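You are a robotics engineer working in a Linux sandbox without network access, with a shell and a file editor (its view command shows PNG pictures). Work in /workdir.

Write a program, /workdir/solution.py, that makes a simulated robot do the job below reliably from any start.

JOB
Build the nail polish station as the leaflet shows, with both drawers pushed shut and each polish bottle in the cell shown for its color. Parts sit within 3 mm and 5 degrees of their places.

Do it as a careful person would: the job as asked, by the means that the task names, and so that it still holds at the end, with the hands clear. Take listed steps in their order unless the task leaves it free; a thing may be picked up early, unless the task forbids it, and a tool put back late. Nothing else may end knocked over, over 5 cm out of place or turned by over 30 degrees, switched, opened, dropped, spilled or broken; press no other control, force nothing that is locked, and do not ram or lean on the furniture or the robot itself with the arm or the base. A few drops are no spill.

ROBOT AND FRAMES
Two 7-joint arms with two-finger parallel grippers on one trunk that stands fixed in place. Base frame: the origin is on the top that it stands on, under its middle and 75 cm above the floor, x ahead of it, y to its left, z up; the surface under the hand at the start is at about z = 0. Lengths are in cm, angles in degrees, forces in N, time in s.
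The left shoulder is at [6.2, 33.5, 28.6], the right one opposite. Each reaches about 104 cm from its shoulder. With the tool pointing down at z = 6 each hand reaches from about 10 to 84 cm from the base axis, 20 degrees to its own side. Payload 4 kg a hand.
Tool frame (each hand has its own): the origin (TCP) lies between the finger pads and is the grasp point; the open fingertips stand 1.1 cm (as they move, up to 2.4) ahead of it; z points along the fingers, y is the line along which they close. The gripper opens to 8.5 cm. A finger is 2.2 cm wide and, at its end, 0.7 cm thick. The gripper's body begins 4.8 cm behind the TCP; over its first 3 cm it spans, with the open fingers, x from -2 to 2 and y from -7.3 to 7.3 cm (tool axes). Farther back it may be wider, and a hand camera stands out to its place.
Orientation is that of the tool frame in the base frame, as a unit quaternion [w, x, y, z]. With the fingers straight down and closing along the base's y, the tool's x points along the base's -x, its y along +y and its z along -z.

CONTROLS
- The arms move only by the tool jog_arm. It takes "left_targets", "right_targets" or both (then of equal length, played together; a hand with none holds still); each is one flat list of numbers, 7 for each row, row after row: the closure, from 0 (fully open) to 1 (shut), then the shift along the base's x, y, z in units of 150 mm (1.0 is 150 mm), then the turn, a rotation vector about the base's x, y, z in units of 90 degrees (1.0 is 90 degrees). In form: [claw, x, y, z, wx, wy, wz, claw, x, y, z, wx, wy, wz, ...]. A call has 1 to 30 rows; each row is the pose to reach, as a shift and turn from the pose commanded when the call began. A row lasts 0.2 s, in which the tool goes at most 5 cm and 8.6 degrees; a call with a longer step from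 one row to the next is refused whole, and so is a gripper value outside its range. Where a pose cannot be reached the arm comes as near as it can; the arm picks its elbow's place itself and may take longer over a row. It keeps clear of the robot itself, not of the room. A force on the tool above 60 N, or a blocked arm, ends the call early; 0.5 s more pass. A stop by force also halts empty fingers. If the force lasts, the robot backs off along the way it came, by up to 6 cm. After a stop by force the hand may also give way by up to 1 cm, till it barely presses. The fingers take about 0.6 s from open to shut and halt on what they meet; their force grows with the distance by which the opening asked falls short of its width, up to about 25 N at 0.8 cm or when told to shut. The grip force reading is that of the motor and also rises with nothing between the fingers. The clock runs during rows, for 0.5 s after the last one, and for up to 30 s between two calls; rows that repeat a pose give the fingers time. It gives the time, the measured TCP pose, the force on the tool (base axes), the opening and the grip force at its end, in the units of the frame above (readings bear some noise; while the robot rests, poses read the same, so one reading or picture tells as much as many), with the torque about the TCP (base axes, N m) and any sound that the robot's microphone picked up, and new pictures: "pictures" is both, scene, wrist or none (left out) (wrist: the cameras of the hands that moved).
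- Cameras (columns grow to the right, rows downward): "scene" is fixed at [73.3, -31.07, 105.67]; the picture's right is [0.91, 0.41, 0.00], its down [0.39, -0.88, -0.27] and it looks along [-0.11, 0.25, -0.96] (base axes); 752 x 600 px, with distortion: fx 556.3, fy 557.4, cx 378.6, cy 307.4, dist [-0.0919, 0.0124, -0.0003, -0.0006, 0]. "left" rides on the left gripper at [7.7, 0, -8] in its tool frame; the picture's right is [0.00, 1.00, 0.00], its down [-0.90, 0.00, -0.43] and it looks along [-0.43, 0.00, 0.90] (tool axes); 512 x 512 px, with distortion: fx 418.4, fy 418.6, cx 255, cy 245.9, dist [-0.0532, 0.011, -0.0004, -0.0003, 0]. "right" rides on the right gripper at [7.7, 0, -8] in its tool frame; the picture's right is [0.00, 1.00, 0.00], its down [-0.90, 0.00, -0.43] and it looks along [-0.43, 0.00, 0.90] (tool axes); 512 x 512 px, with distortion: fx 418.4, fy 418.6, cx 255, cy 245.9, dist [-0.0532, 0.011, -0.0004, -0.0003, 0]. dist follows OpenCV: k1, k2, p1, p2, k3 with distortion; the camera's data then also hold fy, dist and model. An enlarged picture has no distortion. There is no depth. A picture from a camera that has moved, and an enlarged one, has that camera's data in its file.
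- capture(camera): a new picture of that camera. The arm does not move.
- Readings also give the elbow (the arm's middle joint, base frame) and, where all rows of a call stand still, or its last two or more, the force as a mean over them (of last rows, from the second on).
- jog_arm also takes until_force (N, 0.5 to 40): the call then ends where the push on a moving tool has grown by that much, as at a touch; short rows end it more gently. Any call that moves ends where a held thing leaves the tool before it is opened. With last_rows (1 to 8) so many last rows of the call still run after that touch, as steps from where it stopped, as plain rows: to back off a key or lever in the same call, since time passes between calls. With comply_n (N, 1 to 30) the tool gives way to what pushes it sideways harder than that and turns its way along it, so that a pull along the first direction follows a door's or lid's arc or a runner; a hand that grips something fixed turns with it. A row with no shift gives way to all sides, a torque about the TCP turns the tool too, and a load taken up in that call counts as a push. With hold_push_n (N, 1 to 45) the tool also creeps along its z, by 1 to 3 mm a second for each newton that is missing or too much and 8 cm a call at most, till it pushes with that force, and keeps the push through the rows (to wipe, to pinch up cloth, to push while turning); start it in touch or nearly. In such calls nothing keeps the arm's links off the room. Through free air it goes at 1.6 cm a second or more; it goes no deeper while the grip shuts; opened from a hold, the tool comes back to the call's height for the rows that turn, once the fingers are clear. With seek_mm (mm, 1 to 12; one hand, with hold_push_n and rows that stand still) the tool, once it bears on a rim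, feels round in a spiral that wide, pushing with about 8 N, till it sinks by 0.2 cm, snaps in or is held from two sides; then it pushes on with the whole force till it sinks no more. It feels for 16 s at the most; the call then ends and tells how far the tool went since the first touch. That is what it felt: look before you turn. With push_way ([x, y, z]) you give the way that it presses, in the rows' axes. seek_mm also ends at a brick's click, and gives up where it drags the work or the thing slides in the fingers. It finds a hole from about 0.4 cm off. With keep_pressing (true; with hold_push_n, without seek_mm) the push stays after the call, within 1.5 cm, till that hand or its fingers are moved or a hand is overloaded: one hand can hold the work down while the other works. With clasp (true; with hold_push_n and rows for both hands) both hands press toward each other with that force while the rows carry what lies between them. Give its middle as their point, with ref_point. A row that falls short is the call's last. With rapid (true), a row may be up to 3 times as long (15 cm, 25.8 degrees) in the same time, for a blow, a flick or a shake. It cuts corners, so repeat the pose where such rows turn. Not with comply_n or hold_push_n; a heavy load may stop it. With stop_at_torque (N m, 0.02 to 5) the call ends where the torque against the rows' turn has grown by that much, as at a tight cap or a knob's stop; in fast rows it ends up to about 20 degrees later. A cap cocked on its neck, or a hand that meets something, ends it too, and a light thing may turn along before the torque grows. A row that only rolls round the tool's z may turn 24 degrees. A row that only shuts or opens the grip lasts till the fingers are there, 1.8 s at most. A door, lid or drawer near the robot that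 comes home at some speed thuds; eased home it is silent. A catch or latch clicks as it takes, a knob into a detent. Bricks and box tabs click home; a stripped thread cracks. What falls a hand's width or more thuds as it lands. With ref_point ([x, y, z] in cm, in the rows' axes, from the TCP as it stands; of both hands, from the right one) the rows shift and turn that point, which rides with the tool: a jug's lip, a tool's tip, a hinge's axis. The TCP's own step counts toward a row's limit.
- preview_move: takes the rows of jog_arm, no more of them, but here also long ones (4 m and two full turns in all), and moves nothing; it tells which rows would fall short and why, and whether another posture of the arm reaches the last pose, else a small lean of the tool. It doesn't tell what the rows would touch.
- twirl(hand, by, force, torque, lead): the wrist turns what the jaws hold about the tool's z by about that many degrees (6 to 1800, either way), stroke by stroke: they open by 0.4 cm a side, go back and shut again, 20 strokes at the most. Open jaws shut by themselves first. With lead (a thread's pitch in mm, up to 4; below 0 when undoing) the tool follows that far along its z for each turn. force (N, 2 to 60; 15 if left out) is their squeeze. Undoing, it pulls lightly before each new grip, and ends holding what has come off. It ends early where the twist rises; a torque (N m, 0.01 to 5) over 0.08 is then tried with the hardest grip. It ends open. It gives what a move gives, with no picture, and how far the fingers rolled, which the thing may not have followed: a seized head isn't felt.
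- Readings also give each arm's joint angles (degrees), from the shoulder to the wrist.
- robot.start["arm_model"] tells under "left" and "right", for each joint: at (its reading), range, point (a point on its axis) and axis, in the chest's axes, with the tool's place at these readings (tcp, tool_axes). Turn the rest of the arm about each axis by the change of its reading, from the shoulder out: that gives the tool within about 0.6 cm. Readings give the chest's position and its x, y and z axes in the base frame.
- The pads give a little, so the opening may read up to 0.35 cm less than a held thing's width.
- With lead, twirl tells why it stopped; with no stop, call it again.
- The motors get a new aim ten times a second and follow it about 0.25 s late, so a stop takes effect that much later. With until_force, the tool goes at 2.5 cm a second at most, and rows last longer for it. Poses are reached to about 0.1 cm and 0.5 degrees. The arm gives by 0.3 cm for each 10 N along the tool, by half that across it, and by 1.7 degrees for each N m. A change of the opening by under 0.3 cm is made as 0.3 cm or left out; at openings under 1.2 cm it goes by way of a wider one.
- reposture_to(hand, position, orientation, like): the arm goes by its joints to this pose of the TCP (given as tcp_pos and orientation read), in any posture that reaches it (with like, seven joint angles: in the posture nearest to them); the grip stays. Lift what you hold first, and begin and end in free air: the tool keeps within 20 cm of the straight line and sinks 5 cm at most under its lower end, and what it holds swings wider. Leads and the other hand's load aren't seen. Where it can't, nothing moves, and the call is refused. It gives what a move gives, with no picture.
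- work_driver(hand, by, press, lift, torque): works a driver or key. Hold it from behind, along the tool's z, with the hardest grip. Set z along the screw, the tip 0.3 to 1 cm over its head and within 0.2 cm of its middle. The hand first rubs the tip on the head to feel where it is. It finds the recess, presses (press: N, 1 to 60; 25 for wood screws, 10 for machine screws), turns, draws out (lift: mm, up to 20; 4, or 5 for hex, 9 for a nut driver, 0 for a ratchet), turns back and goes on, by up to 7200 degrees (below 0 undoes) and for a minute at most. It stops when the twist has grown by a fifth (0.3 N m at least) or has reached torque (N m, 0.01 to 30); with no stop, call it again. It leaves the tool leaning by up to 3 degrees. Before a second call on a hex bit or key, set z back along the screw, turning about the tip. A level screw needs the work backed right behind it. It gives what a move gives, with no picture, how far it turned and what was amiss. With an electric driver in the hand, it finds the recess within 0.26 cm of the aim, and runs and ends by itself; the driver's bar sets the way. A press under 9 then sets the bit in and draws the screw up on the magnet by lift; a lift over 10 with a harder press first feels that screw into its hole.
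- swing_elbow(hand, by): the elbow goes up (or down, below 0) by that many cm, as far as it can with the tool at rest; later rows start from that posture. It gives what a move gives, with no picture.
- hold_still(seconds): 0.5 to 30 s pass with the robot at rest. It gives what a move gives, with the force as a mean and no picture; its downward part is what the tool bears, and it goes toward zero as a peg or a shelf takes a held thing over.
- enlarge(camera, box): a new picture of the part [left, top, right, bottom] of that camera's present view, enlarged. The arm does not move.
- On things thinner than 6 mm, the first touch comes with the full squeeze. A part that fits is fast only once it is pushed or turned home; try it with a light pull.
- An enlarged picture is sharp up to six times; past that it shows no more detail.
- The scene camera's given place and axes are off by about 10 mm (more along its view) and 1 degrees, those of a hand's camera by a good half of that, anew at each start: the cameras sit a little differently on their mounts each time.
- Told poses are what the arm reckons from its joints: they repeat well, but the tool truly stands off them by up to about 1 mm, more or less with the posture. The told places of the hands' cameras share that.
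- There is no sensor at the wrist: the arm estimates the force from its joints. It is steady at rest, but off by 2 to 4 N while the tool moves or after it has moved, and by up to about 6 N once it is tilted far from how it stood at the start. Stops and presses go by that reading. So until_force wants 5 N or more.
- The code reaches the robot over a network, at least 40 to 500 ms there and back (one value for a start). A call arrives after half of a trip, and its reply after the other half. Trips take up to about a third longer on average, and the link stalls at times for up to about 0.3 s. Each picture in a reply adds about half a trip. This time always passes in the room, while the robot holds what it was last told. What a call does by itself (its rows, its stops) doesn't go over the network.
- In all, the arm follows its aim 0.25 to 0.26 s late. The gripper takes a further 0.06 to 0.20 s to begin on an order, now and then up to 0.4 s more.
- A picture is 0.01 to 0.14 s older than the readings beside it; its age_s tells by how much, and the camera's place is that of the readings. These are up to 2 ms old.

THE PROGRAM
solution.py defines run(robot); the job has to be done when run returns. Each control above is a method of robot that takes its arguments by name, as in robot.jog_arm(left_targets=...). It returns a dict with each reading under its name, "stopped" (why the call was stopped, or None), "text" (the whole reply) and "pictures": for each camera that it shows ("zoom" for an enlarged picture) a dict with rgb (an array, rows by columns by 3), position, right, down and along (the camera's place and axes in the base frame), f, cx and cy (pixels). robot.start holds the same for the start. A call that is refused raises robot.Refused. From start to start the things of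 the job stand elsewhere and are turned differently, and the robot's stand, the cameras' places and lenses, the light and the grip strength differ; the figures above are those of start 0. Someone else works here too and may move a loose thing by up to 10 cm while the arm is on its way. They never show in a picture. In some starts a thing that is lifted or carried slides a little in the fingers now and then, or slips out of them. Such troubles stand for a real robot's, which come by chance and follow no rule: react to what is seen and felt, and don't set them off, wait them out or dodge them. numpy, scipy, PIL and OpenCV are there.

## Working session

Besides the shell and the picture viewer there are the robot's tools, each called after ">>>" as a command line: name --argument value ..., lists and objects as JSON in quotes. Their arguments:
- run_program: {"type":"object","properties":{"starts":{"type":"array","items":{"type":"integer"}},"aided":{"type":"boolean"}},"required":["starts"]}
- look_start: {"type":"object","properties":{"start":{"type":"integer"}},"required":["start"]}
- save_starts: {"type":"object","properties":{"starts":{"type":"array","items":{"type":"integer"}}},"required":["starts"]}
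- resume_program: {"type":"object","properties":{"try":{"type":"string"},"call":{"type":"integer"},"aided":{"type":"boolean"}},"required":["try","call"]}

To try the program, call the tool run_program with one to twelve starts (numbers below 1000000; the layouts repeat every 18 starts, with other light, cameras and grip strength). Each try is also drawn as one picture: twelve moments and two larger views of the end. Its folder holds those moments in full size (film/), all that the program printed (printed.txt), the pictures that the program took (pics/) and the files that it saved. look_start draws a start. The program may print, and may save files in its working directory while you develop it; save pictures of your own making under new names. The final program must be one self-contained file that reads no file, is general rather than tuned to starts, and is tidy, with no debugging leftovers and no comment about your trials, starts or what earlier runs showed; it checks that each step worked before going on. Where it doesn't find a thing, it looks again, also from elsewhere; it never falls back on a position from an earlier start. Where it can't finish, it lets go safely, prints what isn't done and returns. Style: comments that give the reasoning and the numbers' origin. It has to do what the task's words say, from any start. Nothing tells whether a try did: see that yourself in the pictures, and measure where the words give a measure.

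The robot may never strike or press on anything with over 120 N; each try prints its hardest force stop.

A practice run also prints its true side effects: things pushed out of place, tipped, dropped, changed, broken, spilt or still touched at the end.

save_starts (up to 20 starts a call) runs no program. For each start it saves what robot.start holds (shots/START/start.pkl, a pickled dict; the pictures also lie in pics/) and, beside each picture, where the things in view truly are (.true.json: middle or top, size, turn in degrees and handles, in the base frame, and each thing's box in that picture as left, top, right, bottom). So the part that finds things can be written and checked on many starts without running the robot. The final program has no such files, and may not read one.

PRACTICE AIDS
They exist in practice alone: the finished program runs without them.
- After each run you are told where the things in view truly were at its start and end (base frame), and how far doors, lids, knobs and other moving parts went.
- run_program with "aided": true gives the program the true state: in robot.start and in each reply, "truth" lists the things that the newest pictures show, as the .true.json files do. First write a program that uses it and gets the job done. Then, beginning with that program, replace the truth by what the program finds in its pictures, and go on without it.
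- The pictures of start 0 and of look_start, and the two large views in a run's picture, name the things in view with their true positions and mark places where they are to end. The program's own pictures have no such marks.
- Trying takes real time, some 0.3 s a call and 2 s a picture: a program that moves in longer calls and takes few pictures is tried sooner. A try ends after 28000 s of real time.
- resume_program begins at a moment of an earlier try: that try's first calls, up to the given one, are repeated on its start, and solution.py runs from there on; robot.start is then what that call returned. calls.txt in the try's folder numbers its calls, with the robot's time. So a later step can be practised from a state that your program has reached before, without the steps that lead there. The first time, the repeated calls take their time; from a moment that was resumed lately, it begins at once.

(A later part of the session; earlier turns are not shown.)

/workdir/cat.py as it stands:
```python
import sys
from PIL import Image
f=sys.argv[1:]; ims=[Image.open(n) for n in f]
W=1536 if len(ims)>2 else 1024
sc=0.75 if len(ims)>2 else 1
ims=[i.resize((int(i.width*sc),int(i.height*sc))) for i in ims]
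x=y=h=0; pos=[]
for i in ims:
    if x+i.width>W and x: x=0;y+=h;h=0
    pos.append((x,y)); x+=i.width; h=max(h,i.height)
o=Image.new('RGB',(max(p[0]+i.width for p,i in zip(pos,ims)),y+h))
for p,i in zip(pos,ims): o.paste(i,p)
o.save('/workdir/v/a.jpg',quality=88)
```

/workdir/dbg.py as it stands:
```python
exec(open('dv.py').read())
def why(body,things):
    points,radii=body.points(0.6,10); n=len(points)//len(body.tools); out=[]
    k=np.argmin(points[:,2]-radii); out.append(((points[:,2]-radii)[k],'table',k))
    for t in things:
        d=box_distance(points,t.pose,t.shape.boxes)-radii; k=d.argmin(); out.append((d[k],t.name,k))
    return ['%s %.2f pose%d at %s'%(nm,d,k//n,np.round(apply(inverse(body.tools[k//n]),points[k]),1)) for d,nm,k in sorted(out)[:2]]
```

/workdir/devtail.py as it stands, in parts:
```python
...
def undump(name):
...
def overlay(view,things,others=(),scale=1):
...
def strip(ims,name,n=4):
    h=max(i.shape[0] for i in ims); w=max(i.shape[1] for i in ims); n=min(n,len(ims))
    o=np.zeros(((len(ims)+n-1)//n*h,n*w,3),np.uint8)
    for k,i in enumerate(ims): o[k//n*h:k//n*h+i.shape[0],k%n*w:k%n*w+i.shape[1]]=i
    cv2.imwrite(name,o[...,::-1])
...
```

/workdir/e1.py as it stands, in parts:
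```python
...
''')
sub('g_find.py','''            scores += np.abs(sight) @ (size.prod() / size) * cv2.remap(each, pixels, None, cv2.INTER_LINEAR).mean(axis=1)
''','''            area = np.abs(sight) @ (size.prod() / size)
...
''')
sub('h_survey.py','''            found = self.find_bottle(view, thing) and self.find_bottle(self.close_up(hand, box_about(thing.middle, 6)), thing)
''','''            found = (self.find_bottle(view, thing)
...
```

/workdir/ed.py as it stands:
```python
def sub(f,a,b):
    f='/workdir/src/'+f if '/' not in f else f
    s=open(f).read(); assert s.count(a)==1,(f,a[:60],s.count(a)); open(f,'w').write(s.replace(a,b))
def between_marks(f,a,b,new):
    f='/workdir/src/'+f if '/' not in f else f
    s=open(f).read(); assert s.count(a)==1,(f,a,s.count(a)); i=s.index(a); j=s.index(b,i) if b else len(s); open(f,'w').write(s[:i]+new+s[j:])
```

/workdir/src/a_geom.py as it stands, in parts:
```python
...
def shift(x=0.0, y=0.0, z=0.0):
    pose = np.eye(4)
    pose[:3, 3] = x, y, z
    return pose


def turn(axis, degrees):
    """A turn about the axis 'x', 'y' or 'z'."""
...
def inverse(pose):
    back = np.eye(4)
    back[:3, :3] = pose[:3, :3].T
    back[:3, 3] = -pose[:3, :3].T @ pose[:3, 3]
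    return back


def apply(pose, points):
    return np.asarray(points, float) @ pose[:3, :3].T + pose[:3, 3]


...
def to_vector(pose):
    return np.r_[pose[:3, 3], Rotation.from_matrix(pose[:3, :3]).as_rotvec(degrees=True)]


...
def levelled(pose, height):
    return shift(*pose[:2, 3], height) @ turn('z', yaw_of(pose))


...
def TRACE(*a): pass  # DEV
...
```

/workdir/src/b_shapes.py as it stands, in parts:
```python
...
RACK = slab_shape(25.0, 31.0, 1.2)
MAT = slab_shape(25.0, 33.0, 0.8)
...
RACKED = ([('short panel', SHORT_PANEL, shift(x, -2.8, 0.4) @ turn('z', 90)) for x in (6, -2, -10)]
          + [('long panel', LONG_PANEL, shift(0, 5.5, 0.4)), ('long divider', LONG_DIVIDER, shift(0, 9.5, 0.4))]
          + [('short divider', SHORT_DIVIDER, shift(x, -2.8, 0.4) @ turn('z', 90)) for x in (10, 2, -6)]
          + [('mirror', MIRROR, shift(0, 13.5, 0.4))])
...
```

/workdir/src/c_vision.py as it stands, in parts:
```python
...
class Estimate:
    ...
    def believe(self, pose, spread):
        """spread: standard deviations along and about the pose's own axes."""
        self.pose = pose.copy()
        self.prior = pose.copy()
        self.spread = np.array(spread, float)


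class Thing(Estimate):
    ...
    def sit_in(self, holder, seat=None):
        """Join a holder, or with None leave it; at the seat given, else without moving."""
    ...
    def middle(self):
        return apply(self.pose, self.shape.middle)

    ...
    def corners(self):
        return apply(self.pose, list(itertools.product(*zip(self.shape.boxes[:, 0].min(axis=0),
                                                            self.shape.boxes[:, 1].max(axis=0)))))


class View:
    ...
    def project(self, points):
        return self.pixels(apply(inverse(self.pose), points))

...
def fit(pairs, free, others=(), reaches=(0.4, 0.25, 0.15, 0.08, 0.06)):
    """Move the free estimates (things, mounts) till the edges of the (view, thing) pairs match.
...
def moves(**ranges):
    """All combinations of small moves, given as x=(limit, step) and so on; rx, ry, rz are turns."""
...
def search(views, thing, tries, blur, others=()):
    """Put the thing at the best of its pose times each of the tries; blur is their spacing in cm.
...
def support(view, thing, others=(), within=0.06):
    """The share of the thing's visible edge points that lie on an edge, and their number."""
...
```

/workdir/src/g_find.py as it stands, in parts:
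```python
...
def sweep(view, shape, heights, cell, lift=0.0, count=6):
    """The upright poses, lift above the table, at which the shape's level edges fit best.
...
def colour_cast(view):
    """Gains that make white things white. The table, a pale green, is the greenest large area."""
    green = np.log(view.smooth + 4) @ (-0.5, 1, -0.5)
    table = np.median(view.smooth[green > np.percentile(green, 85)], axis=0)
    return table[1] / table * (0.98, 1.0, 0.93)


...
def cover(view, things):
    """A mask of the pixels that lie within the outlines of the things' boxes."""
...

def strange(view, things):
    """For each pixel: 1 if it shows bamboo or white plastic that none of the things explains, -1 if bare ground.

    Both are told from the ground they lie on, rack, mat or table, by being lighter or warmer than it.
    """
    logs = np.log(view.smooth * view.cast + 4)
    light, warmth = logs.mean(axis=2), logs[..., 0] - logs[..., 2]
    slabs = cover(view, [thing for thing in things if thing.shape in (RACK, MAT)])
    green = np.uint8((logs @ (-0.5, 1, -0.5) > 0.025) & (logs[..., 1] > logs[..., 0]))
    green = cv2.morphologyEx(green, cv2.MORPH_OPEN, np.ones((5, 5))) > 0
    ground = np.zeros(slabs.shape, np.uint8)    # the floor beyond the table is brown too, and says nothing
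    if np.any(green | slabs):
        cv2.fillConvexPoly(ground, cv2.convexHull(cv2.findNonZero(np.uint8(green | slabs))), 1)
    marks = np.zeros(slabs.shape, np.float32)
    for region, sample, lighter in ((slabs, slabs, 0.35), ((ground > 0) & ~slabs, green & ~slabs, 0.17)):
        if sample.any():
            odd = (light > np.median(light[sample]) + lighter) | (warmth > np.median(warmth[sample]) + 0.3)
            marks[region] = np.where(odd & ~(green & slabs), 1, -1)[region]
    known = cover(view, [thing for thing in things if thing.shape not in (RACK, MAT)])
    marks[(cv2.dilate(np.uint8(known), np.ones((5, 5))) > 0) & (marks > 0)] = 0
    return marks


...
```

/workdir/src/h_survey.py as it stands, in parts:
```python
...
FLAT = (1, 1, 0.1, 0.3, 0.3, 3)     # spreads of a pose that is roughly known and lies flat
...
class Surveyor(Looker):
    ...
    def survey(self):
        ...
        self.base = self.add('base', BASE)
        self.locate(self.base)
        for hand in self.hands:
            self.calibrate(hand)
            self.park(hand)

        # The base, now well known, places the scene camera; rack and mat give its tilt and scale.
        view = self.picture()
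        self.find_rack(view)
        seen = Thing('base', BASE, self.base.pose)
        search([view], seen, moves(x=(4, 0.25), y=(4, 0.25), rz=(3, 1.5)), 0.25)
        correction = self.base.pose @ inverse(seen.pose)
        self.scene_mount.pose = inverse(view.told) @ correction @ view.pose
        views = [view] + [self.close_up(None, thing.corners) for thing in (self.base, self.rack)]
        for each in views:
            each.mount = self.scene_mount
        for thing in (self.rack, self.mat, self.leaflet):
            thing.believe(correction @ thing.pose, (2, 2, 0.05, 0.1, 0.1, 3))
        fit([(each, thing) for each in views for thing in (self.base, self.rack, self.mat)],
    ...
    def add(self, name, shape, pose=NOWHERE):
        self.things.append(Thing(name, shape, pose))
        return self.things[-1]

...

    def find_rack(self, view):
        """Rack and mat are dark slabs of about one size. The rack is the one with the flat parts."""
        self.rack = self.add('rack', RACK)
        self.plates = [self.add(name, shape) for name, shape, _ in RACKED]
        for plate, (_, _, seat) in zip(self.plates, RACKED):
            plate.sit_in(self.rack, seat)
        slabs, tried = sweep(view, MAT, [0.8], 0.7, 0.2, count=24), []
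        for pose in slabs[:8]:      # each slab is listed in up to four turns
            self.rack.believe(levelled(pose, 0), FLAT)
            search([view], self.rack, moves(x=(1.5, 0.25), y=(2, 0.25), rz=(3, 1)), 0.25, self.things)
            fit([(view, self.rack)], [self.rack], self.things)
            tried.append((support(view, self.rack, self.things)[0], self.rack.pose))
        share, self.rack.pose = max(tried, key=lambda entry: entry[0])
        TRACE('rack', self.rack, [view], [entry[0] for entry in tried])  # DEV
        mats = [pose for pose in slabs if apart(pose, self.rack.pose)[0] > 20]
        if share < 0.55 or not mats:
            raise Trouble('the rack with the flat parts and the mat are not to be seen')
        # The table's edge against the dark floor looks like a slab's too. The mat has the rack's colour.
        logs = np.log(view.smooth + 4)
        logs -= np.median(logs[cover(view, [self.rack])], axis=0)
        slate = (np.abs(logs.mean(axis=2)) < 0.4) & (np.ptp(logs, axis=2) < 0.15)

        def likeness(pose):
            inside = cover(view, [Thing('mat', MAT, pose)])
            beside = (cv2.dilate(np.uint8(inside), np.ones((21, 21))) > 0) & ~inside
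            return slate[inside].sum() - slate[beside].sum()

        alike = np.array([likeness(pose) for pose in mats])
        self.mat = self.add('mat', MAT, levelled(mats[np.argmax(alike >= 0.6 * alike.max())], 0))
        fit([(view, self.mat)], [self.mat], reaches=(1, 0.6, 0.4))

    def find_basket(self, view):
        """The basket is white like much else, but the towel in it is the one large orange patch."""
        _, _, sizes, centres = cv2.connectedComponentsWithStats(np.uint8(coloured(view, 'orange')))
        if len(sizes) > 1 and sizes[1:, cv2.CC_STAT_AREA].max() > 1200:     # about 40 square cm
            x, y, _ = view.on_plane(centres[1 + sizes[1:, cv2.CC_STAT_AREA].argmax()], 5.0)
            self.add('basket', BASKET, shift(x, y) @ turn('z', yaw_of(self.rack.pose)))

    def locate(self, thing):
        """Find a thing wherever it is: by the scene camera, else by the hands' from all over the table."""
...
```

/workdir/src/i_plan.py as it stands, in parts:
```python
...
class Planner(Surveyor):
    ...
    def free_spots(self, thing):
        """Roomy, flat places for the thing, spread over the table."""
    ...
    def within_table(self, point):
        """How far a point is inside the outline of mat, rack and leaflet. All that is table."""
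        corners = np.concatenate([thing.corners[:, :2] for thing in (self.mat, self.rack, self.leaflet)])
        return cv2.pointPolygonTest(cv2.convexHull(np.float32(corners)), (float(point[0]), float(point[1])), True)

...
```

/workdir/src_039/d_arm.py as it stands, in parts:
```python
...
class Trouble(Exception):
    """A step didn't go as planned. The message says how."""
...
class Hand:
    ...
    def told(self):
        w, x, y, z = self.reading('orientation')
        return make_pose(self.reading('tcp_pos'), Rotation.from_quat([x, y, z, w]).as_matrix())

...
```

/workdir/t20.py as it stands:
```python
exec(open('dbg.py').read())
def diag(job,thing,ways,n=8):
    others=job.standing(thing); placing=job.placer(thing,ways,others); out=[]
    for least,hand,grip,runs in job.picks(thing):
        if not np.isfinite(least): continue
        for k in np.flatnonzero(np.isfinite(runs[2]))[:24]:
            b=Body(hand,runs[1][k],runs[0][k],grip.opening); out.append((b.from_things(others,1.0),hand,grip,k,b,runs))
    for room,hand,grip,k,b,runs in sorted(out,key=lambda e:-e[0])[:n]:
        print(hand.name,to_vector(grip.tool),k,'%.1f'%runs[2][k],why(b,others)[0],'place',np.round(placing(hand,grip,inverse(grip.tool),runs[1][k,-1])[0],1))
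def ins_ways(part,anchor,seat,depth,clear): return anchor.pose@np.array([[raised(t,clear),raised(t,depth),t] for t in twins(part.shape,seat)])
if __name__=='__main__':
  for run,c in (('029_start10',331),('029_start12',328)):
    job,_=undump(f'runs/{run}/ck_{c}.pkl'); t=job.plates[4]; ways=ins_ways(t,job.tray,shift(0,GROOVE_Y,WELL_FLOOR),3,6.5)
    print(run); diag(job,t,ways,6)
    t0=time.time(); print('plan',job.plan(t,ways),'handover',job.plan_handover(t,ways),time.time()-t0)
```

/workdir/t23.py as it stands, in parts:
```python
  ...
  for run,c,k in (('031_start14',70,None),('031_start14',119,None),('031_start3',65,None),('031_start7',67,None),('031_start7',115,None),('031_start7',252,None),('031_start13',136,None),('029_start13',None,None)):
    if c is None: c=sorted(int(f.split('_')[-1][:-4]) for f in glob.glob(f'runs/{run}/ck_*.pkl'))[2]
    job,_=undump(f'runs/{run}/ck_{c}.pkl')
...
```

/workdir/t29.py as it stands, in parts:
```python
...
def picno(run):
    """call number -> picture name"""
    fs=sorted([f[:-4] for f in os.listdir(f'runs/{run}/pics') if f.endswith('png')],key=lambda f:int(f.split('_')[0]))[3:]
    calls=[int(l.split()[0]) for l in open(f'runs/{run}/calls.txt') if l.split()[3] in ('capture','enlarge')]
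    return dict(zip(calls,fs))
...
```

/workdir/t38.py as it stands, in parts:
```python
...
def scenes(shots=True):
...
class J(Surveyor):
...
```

View /workdir/runs/046_start86/tr/064_gone.jpg

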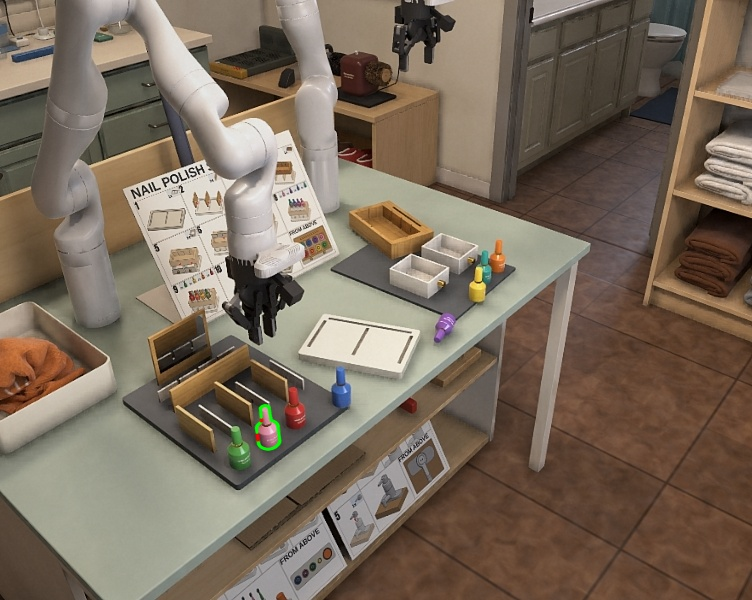

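```bash
cd /workdir && cat t39.py | head -40; cat t29.py | head -20; ls runs/046_start86/ | head; ls runs/046_start86/pics | head -40 | tr '\n' ' '
```

```text
exec(open('t29.py').read().split("if __name__=='__main__':\n  for run")[0])
def put(job,hand,pose,joints=None):
    j=hand.chain.solve(pose)[0][0] if joints is None else joints
    R=job.link.readings; x,y,z,w=Rotation.from_matrix(pose[:3,:3]).as_quat()
    R[hand.name+'_joint angles']=j; R[hand.name+'_tcp_pos']=pose[:3,3]; R[hand.name+'_orientation']=[w,x,y,z]; hand.offset=np.zeros(6); hand.aimed=pose
if __name__=='__main__':
    run='039_start76'; job,_=undump(f'runs/{run}/ck_476.pkl'); P=picno(run)
    print({c:P[c] for c in P if 476<c<500})
    plate=[h.held for h in job.hands if h.held][0]
    for h in job.hands:
        if h.held: h.held.pose=h.tool@h.in_hand; h.held.lose(); h.held=None
        put(job,h,job.rest(h)); job.link.readings[h.name+'_finger_gap']=8.5
    v=pic(run,P[482],job.scene_mount,job.scene_cast)
    spots=job.strange_spots(v,None,plate); print(spots, to_vector(job.leaflet.pose))
    hand=job.hands[1]
    for spot in spots:
        room=box_about(spot + UP, plate.radius)
        merit=lambda eye: np.linalg.norm(unit(eye - spot) - unit(v.pose[:3, 3] - spot))
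        for pose in itertools.islice(job.viewpoints(hand, room * (1, 1, 0) + 2 * UP, (55, 70), (22 + plate.radius,),[job.body(job.other(hand))], merit),6):
            r=job.route(hand,pose)
            if r:
                out,over,c=r; print('spot',spot,'target',to_vector(pose),'out',out[:3,3],'over',over[:3,3],*c)
                path=np.linspace(c[0],c[1],11)
                for q in path: print('   ',hand.chain.forward(q)[0][0][:3,3],'%.1f'%job.body(hand,q).from_things([job.leaflet]))
                break
exec(open('t20.py').read().split("if __name__")[0])
def picno(run):
    """call number -> picture name"""
    fs=sorted([f[:-4] for f in os.listdir(f'runs/{run}/pics') if f.endswith('png')],key=lambda f:int(f.split('_')[0]))[3:]
    calls=[int(l.split()[0]) for l in open(f'runs/{run}/calls.txt') if l.split()[3] in ('capture','enlarge')]
    return dict(zip(calls,fs))
if __name__=='__main__':
  for run in sorted(d for d in os.listdir('runs') if d[:3] in ('032','034')):
    T=[l.split() for l in open(f'runs/{run}/trace.txt') if len(l.split())>4 and l[0].isdigit()]
    ck=[l for l in T if l[3:]==['CK','the','tray']]
    if not ck: continue
    job,_=undump(f'runs/{run}/ck_{ck[0][1][1:]}.pkl'); P=picno(run); out=[]
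    for l in T:
        if l[3] in ('home','verify') and l[4]=='tray':
            name=P[int(l[1][1:])-1]; h=job.hands['right' in name]
            v=pic(run,name,h.mount); v.blockers.append((v.told@inverse(CAMERA),finger_boxes(2.9 if l[3]=='home' else 4.5)))
            t=Thing('t',TRAY,job.tray.pose,(.5,.5,.5,.5,.5,1)); sh=track([v],t,NUDGES,[])
            out.append('%s %.2f(%s) tz%.2f'%(l[3][0],t.pose[2,3]-5.8,l[6],(v.told@inverse(CAMERA))[2,3]) if '33' in run else '%s %.2f(%s)'%(l[3][0],t.pose[2,3]-5.8,l[6]))
    print(run,*out)
calls.txt
ck_116.pkl
ck_178.pkl
ck_240.pkl
ck_301.pkl
ck_362.pkl
ck_423.pkl
ck_485.pkl
ck_547.pkl
ck_57.pkl
000_left.json 000_left.png 000_right.json 000_right.png 000_scene.json 000_scene.png 009_scene.json 009_scene.png 010_scene.json 010_scene.png 011_zoom.json 011_zoom.png 016_left.json 016_left.png 019_left.json 019_left.png 022_left.json 022_left.png 024_left.json 024_left.png 030_right.json 030_right.png 032_right.json 032_right.png 035_right.json 035_right.png 037_right.json 037_right.png 041_scene.json 041_scene.png 042_zoom.json 042_zoom.png 043_zoom.json 043_zoom.png 044_zoom.json 044_zoom.png 046_zoom.json 046_zoom.png 047_zoom.json 047_zoom.png 
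```

```bash
cd /workdir && python3 cat.py runs/046_start2074/tr/221_measure.jpg runs/046_start2074/tr/226_measure.jpg
```

```text
(no output)
```

View /workdir/v/a.jpg

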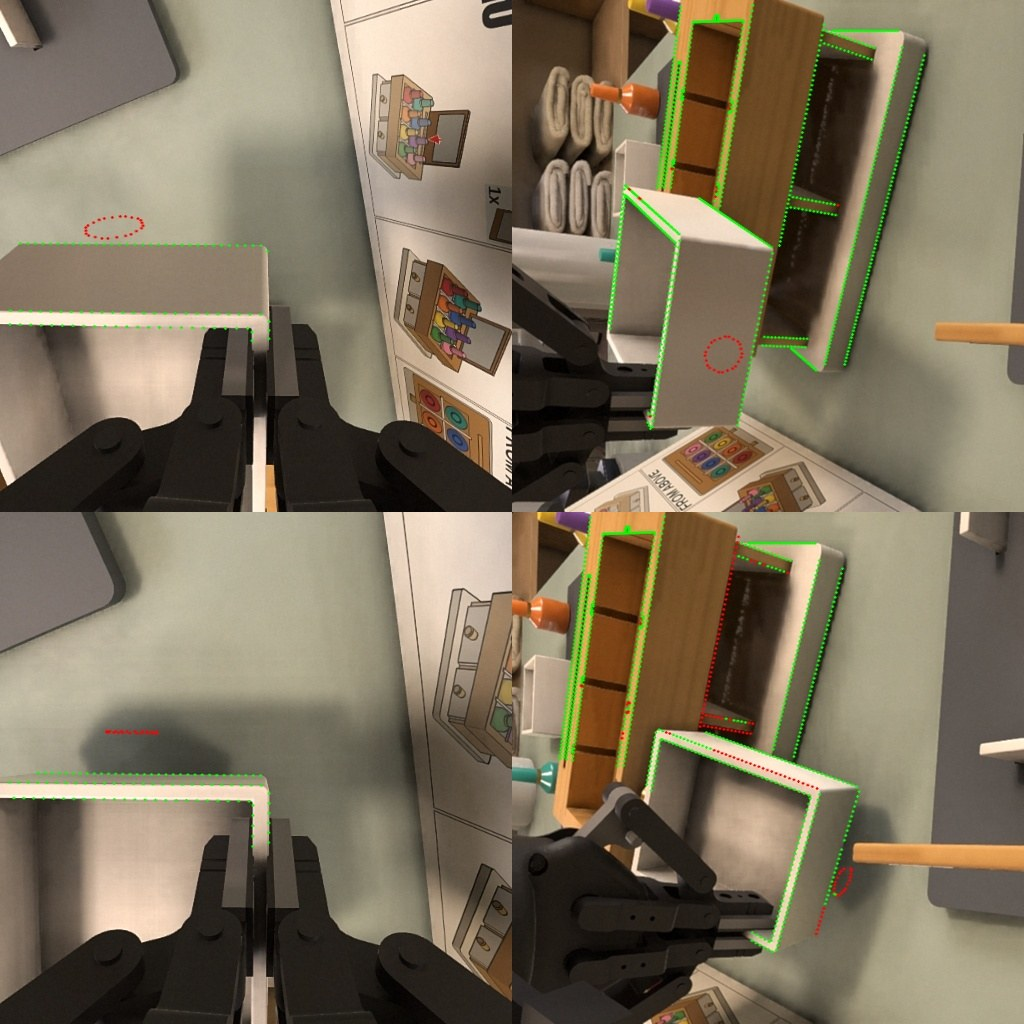

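```bash
cd /workdir && sed -n 12,20p runs/046_start2074/trace.txt | cut -c1-150; sed -n '300,322p' runs/046_start2074/calls.txt | cut -c1-260; cd runs/046_start2074/tr; python3 /workdir/cat.py 014_settle.jpg 216_settle.jpg 218_settle.jpg 298_trouble.jpg 348_trouble.jpg
```

```text
12 c30 t92 rack rack [0.91 0.33 0.32 0.34 0.34 0.34 0.36 0.38]
13 c33 t92 settle tray 0.97 739
14 c34 t92 settle drawer 0.95 368
15 c38 t115 settle drawer 0.59 145
16 c39 t115 settle drawer 0.49 187
17 c43 t125 settle drawer 0.79 328
18 c43 t125 bottle red bottle 0.0 0.66 0.98
19 c43 t125 bottle red bottle 90.0 0.63 0.99
20 c43 t125 bottle red bottle 90.0 0.51 0.49
300 549.7 s capture
301 549.9 s enlarge
302 552.2 s jog_arm
303 552.4 s capture
304 553.6 s jog_arm
305 555.9 s jog_arm
306 559.0 s jog_arm
307 560.3 s jog_arm
308 563.0 s reposture_to
309 565.5 s reposture_to
310 570.5 s reposture_to
311 570.6 s enlarge
312 571.3 s capture
313 575.0 s reposture_to
314 581.3 s jog_arm
315 582.7 s jog_arm
316 584.8 s jog_arm
317 588.4 s reposture_to
318 588.6 s capture
319 592.0 s enlarge
320 592.3 s enlarge
321 592.6 s enlarge
322 592.9 s enlarge
```

View /workdir/v/a.jpg

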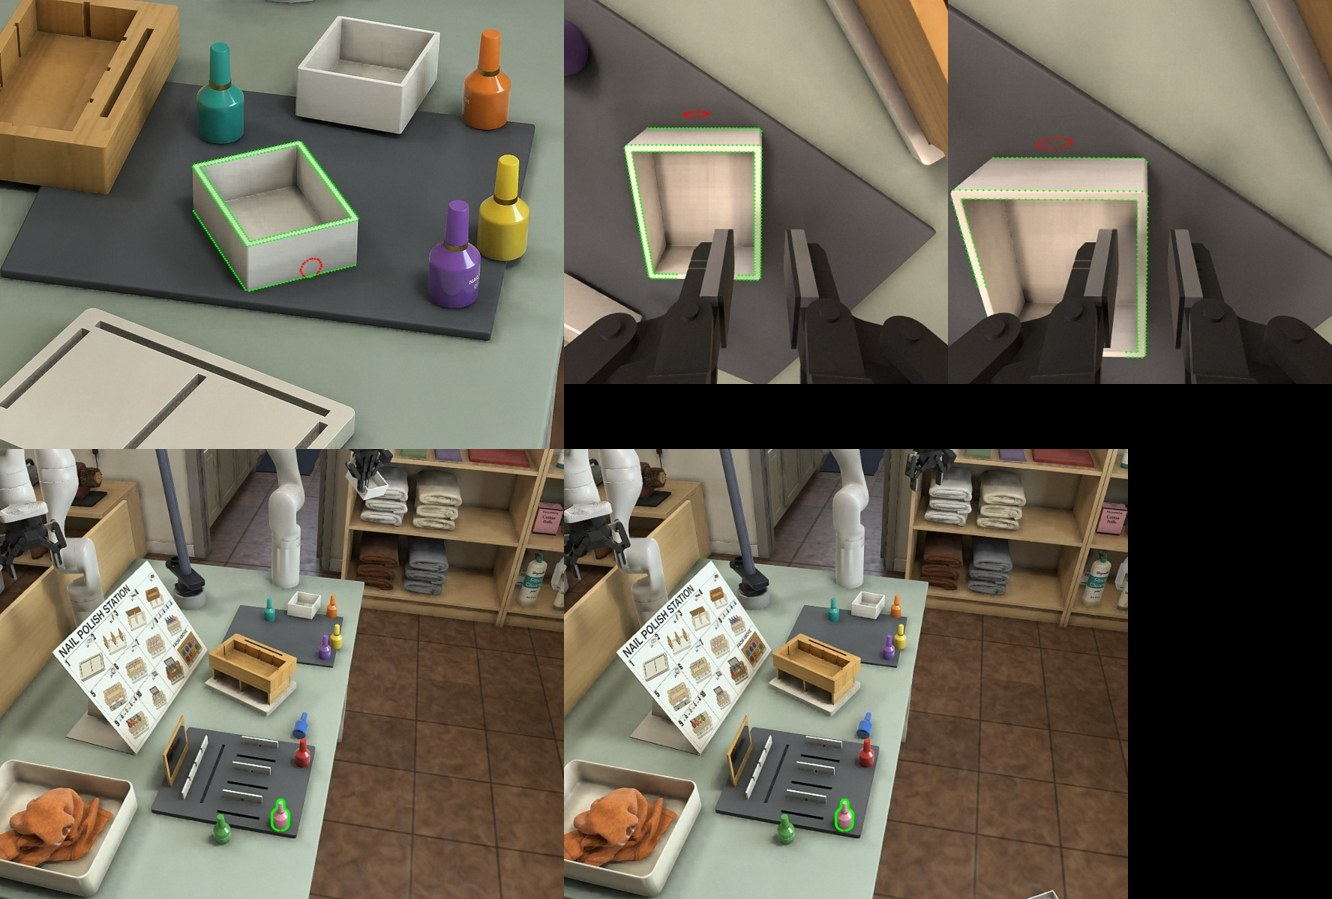

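```bash
cd /workdir && cat > t50.py <<'EOF'
exec(open('t39.py').read().split("if __name__=='__main__':\n    run='039")[0])
run='046_start2074'; job,_=undump(f'runs/{run}/ck_312.pkl'); P=picno(run)
h=job.hands[0]; d=h.held
print('tool',to_vector(h.tool),'inhand',to_vector(h.in_hand))
for t in (job.mat,job.rack,job.leaflet,job.base): print(t.name,to_vector(t.pose))
sp=job.free_spots(d)
for s in sp: print(s[:3,3],job.within_table(s[:3,3]))
print('reach',np.linalg.norm(d.corners[:, :2] - d.middle[:2], axis=1).max(), to_vector(d.pose))
v=pic(run,P[312],job.scene_mount,job.scene_cast)
im=overlay(v,[job.mat,job.rack,job.leaflet])
for i,s in enumerate(sp):
    p=v.project(s[:3,3]); cv2.circle(im,tuple(int(x) for x in p),4,(255,255,0) if i else (255,0,255),-1)
cv2.imwrite('v/a.jpg',im[...,::-1])
EOF
cat t20.py | head -20; python3 t50.py; ls runs/046_start2074/film; ls runs/046_start2074
```

```text
exec(open('dbg.py').read())
def diag(job,thing,ways,n=8):
    others=job.standing(thing); placing=job.placer(thing,ways,others); out=[]
    for least,hand,grip,runs in job.picks(thing):
        if not np.isfinite(least): continue
        for k in np.flatnonzero(np.isfinite(runs[2]))[:24]:
            b=Body(hand,runs[1][k],runs[0][k],grip.opening); out.append((b.from_things(others,1.0),hand,grip,k,b,runs))
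    for room,hand,grip,k,b,runs in sorted(out,key=lambda e:-e[0])[:n]:
        print(hand.name,to_vector(grip.tool),k,'%.1f'%runs[2][k],why(b,others)[0],'place',np.round(placing(hand,grip,inverse(grip.tool),runs[1][k,-1])[0],1))
def ins_ways(part,anchor,seat,depth,clear): return anchor.pose@np.array([[raised(t,clear),raised(t,depth),t] for t in twins(part.shape,seat)])
if __name__=='__main__':
  for run,c in (('029_start10',331),('029_start12',328)):
    job,_=undump(f'runs/{run}/ck_{c}.pkl'); t=job.plates[4]; ways=ins_ways(t,job.tray,shift(0,GROOVE_Y,WELL_FLOOR),3,6.5)
    print(run); diag(job,t,ways,6)
    t0=time.time(); print('plan',job.plan(t,ways),'handover',job.plan_handover(t,ways),time.time()-t0)
tool [26.01 46.02 38.01 179.86 0.21 0.13] inhand [-3.47 -3.78 2.47 -113.33 113.56 -25.34]
mat [22.26 68.11 0.01 -0.01 -0.04 66.99]
rack [71.97 -23.83 0 0 0 134.72]
leaflet [40.18 -23.87 0 0 0 129.34]
base [46.63 -5.04 0 0 0 22.67]
[64 16 0] 7.179952439870308
[50 42 0] 7.591730694250956
[44 46 0] 11.066606618966059
[42 52 0] 10.069944234283808
[60 24 0] 7.0337314072949075
[20 2 0] 9.961299116766499
[34 12 0] 25.111837206916515
[52 36 0] 8.588393078933207
reach 6.985469560067555 [46.14 -15.84 1.86 -0.78 -0.07 22.8]
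00_0s.png
01_33s.png
02_109s.png
03_148s.png
04_206s.png
05_293s.png
06_389s.png
07_552s.png
08_620s.png
09_705s.png
10_775s.png
11_783s.png
calls.txt
ck_112.pkl
ck_127.pkl
ck_142.pkl
ck_157.pkl
ck_171.pkl
ck_186.pkl
ck_212.pkl
ck_227.pkl
ck_245.pkl
ck_303.pkl
ck_312.pkl
ck_400.pkl
ck_450.pkl
ck_451.pkl
ck_452.pkl
ck_453.pkl
ck_51.pkl
ck_70.pkl
ck_85.pkl
ck_99.pkl
film
film.png
pics
printed.txt
solution.py
tr
trace.txt
```

View /workdir/v/a.jpg

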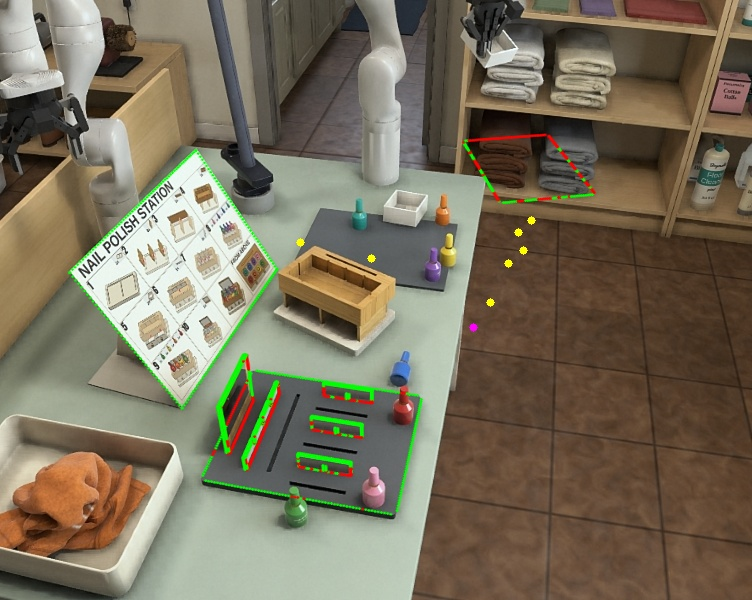

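```bash
cd /workdir && cat t38.py | head -30; cat > t51.py <<'EOF'
exec(open('t39.py').read().split("if __name__=='__main__':\n    run='039")[0])
import glob
for run in sorted(d for d in os.listdir('runs') if d[:3] in ('032','034','035','036','039','046')):
    ck=sorted(glob.glob(f'runs/{run}/ck_*.pkl'),key=lambda f:int(f.split('_')[-1][:-4]))
    if not ck: continue
    try: job,_=undump(ck[0])
    except Exception as e: print(run,'err'); continue
    if not hasattr(job,'mat'): print(run,'nomat'); continue
    r=to_vector(inverse(job.rack.pose)@job.mat.pose); print(run[4:].replace('start',''),'%.0f %.0f %.0f'%(r[0],r[1],r[5]%180),'el%.0f'%np.degrees(np.arcsin(-job.lenses['scene'].told[2,2])),end=' | ')
EOF
python3 t51.py
```

```text
exec(open('t29.py').read().split("if __name__=='__main__':\n  for run")[0])
import pickle
L=pickle.load(open('leaflets.pkl','rb'))
def shot(s):
    d=json.load(open(f'shots/{s}/pics/000_scene.json')); d['rgb']=np.array(Image.open(f'shots/{s}/pics/000_scene.png'))[...,:3]
    return View(d,Estimate(np.eye(4),(1,1,2,1,1,1)),1.0)
def scenes(shots=True):
    seen=set()
    for run in sorted(os.listdir('runs')):
        if run[:3] not in ('032','034','035','036','039'): continue
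        s=int(run.split('start')[1])
        if s in seen: continue
        seen.add(s); P=picno(run); yield s,pic(run,P[min(P)])
    if shots:
        for s in sorted(map(int,os.listdir('shots'))): yield s,shot(s)
class J(Surveyor):
    def __init__(s): s.things=[]
if __name__=='__main__':
    bad=[];t0=time.time();n=0;errs=[]
    for s,v in scenes():
        if len(sys.argv)>2 and (s%2!=int(sys.argv[2])): continue
        j=J(); j.find_leaflet(v); ref=L[s%18][1 if s%18==5 else 0][1]; d,a=apart(levelled(j.leaflet.pose,0),levelled(ref,0)); n+=1; errs.append((d,a))
        if d>6 or a>8: print(s,round(d),round(a),flush=True); bad.append(overlay(v,[j.leaflet]))
    print(n,time.time()-t0,np.percentile(errs,[50,90,100],axis=0))
    if bad: strip(bad[:6],sys.argv[1],3)
18 56 1 0 el71 | 20 56 1 0 el79 | 21 56 1 0 el82 | 032_start23 nomat
24 56 1 180 el74 | 25 56 1 0 el69 | 28 56 1 0 el70 | 29 56 1 0 el81 | 30 57 2 1 el72 | 31 56 1 0 el80 | 32 57 3 3 el79 | 33 56 -0 5 el71 | 19 57 1 2 el75 | 21 56 1 0 el82 | 22 56 -0 180 el42 | 23 56 1 0 el71 | 26 55 1 179 el76 | 27 56 1 179 el76 | 29 56 1 0 el81 | 33 56 -0 5 el71 | 34 56 1 0 el74 | 35 56 1 0 el72 | 39 56 1 0 el78 | 47 56 1 0 el73 | 22 56 -0 180 el42 | 33 56 -0 5 el71 | 35 56 1 0 el72 | 39 56 1 0 el78 | 51 56 0 5 el69 | 54 56 1 0 el70 | 55 57 1 2 el77 | 56 56 1 180 el72 | 60 56 1 0 el77 | 61 56 1 0 el74 | 64 56 1 1 el76 | 67 56 1 180 el43 | 57 56 1 0 el77 | 58 56 1 0 el74 | 59 56 1 180 el70 | 62 56 1 179 el71 | 63 56 -0 179 el74 | 65 88 -33 108 el38 | 66 57 -0 1 el71 | 68 57 3 3 el81 | 70 56 1 0 el76 | 71 56 1 0 el76 | 72 56 1 0 el75 | 73 57 1 2 el83 | 74 56 1 0 el75 | 75 56 1 180 el70 | 76 56 1 0 el69 | 78 56 1 0 el75 | 79 56 1 0 el77 | 81 56 1 179 el66 | 82 56 -7 0 el39 | 83 56 1 0 el80 | 85 56 1 0 el77 | 039_start86 nomat
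87 56 -0 5 el79 | 88 56 1 0 el76 | 2000 55 1 0 el50 | 2014 56 1 0 el58 | 2071 56 1 2 el36 | 2074 100 -30 112 el40 | 2076 56 -0 0 el57 | 76 56 1 0 el69 | 82 56 -7 0 el39 | 86 82 -36 113 el33 | 89 56 1 0 el71 | 90 56 1 0 el81 | 91 57 1 2 el79 | 92 56 1 0 el79 | 
```

```bash
cd /workdir && cat dbg.py | head -12; cat > e2.py <<'EOF'
from ed import *
between_marks('h_survey.py','''    def find_rack(self, view):''','''    def find_basket(self, view):''','''    def find_rack(self, view):
        """Rack and mat are dark slabs of about one size. The rack is the one with the flat parts."""
        self.rack, tried = self.add('rack', RACK), []
        self.plates = [self.add(name, shape) for name, shape, _ in RACKED]
        for plate, (_, _, seat) in zip(self.plates, RACKED):
            plate.sit_in(self.rack, seat)
        for pose in sweep(view, MAT, [0.8], 0.7, 0.2, count=8):     # each slab is listed in up to four turns
            self.rack.believe(levelled(pose, 0), FLAT)
            search([view], self.rack, moves(x=(1.5, 0.25), y=(2, 0.25), rz=(3, 1)), 0.25, self.things)
            fit([(view, self.rack)], [self.rack], self.things)
            tried.append((support(view, self.rack, self.things)[0], self.rack.pose))
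        share, self.rack.pose = max(tried, key=lambda entry: entry[0])
        TRACE('rack', self.rack, [view], [entry[0] for entry in tried])  # DEV
        if share < 0.55:
            raise Trouble('the rack with the flat parts is not to be seen')

    def find_mat(self, view):
        """Things hide much of the mat's edges. But it has the rack's colour, and bare table all round it."""
        logs, rack = np.log(view.smooth + 4), cover(view, [self.rack])
        logs -= np.median(logs[rack], axis=0)
        slate = (np.abs(logs.mean(axis=2)) < 0.4) & (np.ptp(logs, axis=2) < 0.15)
        marks = (np.float32(slate) - bare_table(view)) * ~rack
        grid, tried = np.stack(np.meshgrid(*[np.arange(-65, 66)] * 2, [0]), axis=-1)[:, :, 0], []
        size = MAT.size[:2].astype(int)
        for yaw in range(0, 180, 3):
            frame = shift(47, 0, MAT.size[2]) @ turn('z', yaw)
            flat = cv2.remap(marks, np.float32(view.project(apply(frame, grid))), None, cv2.INTER_LINEAR)
            # Sums in square cm: over the mat, and over it with a border of 3 cm.
            inner, outer = (cv2.boxFilter(flat, -1, tuple((size + more).tolist()), normalize=False,
                                          borderType=cv2.BORDER_CONSTANT) for more in (0, 6))
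            _, peak, _, (column, row) = cv2.minMaxLoc(inner - 2 * (outer - inner))
            tried.append((peak, levelled(frame @ shift(*grid[row, column]), 0)))
        self.mat = self.add('mat', MAT, max(tried, key=lambda entry: entry[0])[1])
        self.peak = max(t[0] for t in tried)  # DEV
        search([view], self.mat, moves(x=(2, 0.4), y=(2, 0.4), rz=(4, 1)), 0.4)
        self.mat.believe(self.mat.pose, FLAT)
        fit([(view, self.mat)], [self.mat], reaches=(1, 0.6, 0.4))

''')
sub('h_survey.py','''        self.find_rack(view)
''','''        self.find_rack(view)
        self.find_mat(view)
''')
sub('g_find.py','''    green = np.uint8((logs @ (-0.5, 1, -0.5) > 0.025) & (logs[..., 1] > logs[..., 0]))
    green = cv2.morphologyEx(green, cv2.MORPH_OPEN, np.ones((5, 5))) > 0
''','''    green = bare_table(view)
''')
sub('g_find.py','''def strange(view, things):''','''def bare_table(view):
    """A mask of the pixels that have the table's pale green."""
    logs = np.log(view.smooth * view.cast + 4)
    green = np.uint8((logs @ (-0.5, 1, -0.5) > 0.025) & (logs[..., 1] > logs[..., 0]))
    return cv2.morphologyEx(green, cv2.MORPH_OPEN, np.ones((5, 5))) > 0


def strange(view, things):''')
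EOF
python3 e2.py; sed -i "s/'036','039'): continue/'036','039','046'): continue/" t38.py
cat > t52.py <<'EOF'
exec(open('t38.py').read().split("if __name__=='__main__':\n    bad")[0])
bad=[]
for s,v in scenes():
    if s%2!=int(sys.argv[2]): continue
    j=J(); v.cast=colour_cast(v); el=np.degrees(np.arcsin(-v.told[2,2]))
    try: j.find_rack(v)
    except Trouble: print(s,'norack el%.0f'%el,end=' | '); continue
    j.find_mat(v); r=to_vector(inverse(j.rack.pose)@j.mat.pose); a=(r[5]+90)%180-90
    ok=abs(r[0]-56)<2.5 and abs(r[1]-1)<2.5 and abs(a)<4
    if not ok or el<60 or j.peak<700: print(s,'OK' if ok else 'BAD %.0f %.0f %.0f'%(r[0],r[1],a),'el%.0f p%.0f s%.2f'%(el,j.peak,support(v,j.mat,within=.3)[0]),end=' | ',flush=True)
    if not ok: bad.append(overlay(v,[j.mat,j.rack]))
if bad: strip(bad[:6],sys.argv[1],3)
EOF
(timeout 560 python3 t52.py v/b0.jpg 0 > o0.txt 2>&1 & timeout 560 python3 t52.py v/b1.jpg 1 > o1.txt 2>&1; wait); cat o0.txt; echo; cat o1.txt
```

```text
exec(open('dv.py').read())
def why(body,things):
    points,radii=body.points(0.6,10); n=len(points)//len(body.tools); out=[]
    k=np.argmin(points[:,2]-radii); out.append(((points[:,2]-radii)[k],'table',k))
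    for t in things:
        d=box_distance(points,t.pose,t.shape.boxes)-radii; k=d.argmin(); out.append((d[k],t.name,k))
    return ['%s %.2f pose%d at %s'%(nm,d,k//n,np.round(apply(inverse(body.tools[k//n]),points[k]),1)) for d,nm,k in sorted(out)[:2]]
18 BAD 60 -3 -90 el71 p753 s0.54 | 22 BAD 36 50 -11 el42 p299 s0.44 | 34 OK el74 p337 s0.85 | 82 BAD 50 60 -74 el39 p308 s0.31 | 86 BAD 106 -11 -55 el33 p419 s0.06 | 88 OK el76 p594 s0.59 | 2000 OK el50 p744 s0.74 | 2014 BAD 111 1 -42 el58 p448 s0.14 | 2074 BAD 102 25 -17 el40 p591 s0.17 | 2076 OK el57 p283 s0.60 | 90 BAD 60 -3 90 el81 p783 s0.49 | 0 BAD 59 -2 90 el74 p708 s0.50 | 2000 OK el50 p708 s0.74 | 2002 BAD 57 -3 90 el74 p625 s0.34 | 2014 BAD 111 -0 -47 el58 p475 s0.22 | 2016 norack el80 | 2020 BAD 58 -3 90 el75 p710 s0.38 | 2028 BAD 55 -2 -87 el68 p315 s0.48 | 2032 norack el70 | 2034 BAD 60 -3 90 el70 p726 s0.49 | 2038 BAD 60 -4 -90 el76 p775 s0.44 | 2046 OK el77 p678 s0.54 | 2048 BAD 54 -2 -87 el79 p654 s0.57 | 2054 BAD 56 -3 -90 el74 p304 s0.42 | 2056 OK el77 p401 s0.65 | 2064 OK el75 p663 s0.61 | 2066 OK el71 p344 s0.88 | 2072 BAD 0 1 0 el82 p605 s0.72 | 2074 BAD 101 25 -22 el40 p603 s0.23 | 2076 BAD 60 -5 -90 el57 p647 s0.53 | 
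25 OK el69 p316 s0.78 | 33 BAD 56 -0 5 el71 p414 s0.79 | 19 OK el75 p327 s0.95 | 51 BAD 56 0 5 el69 p856 s0.81 | 61 OK el74 p419 s0.87 | 67 BAD 59 4 82 el43 p290 s0.23 | 65 BAD 99 -5 -40 el38 p469 s0.16 | 81 OK el66 p371 s0.84 | 87 BAD 56 0 6 el79 p953 s0.67 | 2071 BAD 13 52 -87 el36 p367 s0.45 | 9 BAD 0 1 0 el79 p616 s0.86 | 13 BAD 57 1 -7 el78 p706 s0.41 | 15 BAD 55 0 6 el76 p720 s0.70 | 2005 BAD 0 1 0 el83 p586 s0.61 | 2007 OK el68 p274 s0.73 | 2011 BAD 60 -4 -90 el74 p748 s0.60 | 2013 BAD 56 0 5 el71 p892 s0.65 | 2021 OK el80 p664 s0.57 | 2023 BAD 57 -3 90 el75 p741 s0.44 | 2025 BAD 51 -3 90 el82 p667 s0.45 | 2029 BAD 60 -3 -90 el69 p770 s0.64 | 2031 BAD 56 0 5 el85 p778 s0.73 | 2041 BAD 61 -4 90 el73 p771 s0.54 | 2043 BAD 60 -4 89 el72 p705 s0.51 | 2045 OK el75 p665 s0.70 | 2047 BAD 60 -3 -90 el72 p737 s0.56 | 2049 BAD 56 -0 5 el69 p897 s0.87 | 2059 BAD 60 -3 -90 el82 p689 s0.54 | 2063 OK el82 p608 s0.61 | 2065 BAD 61 -4 90 el79 p771 s0.59 | 2067 BAD 57 -1 5 el73 p958 s0.50 | 2071 BAD 13 52 -89 el36 p345 s0.48 | 
```

```bash
cd /workdir && cat > t53.py <<'EOF'
exec(open('t38.py').read().split("if __name__=='__main__':\n    bad")[0])
ims=[]
for s,v in scenes(False):
    if s not in (18,22,86,2014,2074,2071): continue
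    j=J(); v.cast=colour_cast(v); j.find_rack(v)
    logs, rack = np.log(v.smooth + 4), cover(v, [j.rack])
    logs -= np.median(logs[rack], axis=0)
    slate = (np.abs(logs.mean(axis=2)) < 0.4) & (np.ptp(logs, axis=2) < 0.15)
    im=v.rgb.copy(); im[slate]=im[slate]//2+(127,0,0); g=bare_table(v); im[g]=im[g]//2+(0,127,0)
    ims.append(cv2.resize(im,None,fx=.68,fy=.68)); print(s,v.cast,np.median(v.rgb[rack],axis=0))
strip(ims,'v/a.jpg',3)
EOF
python3 t53.py
```

```text
18 [0.93 1 1.1] [90 85 79]
22 [0.92 1 1.27] [77 70 58]
86 [0.87 1 1.27] [93 82 67]
2014 [0.89 1 1.31] [93 87 77]
2071 [0.91 1 1.26] [80 72 65]
2074 [0.92 1 1.23] [88 83 75]
```

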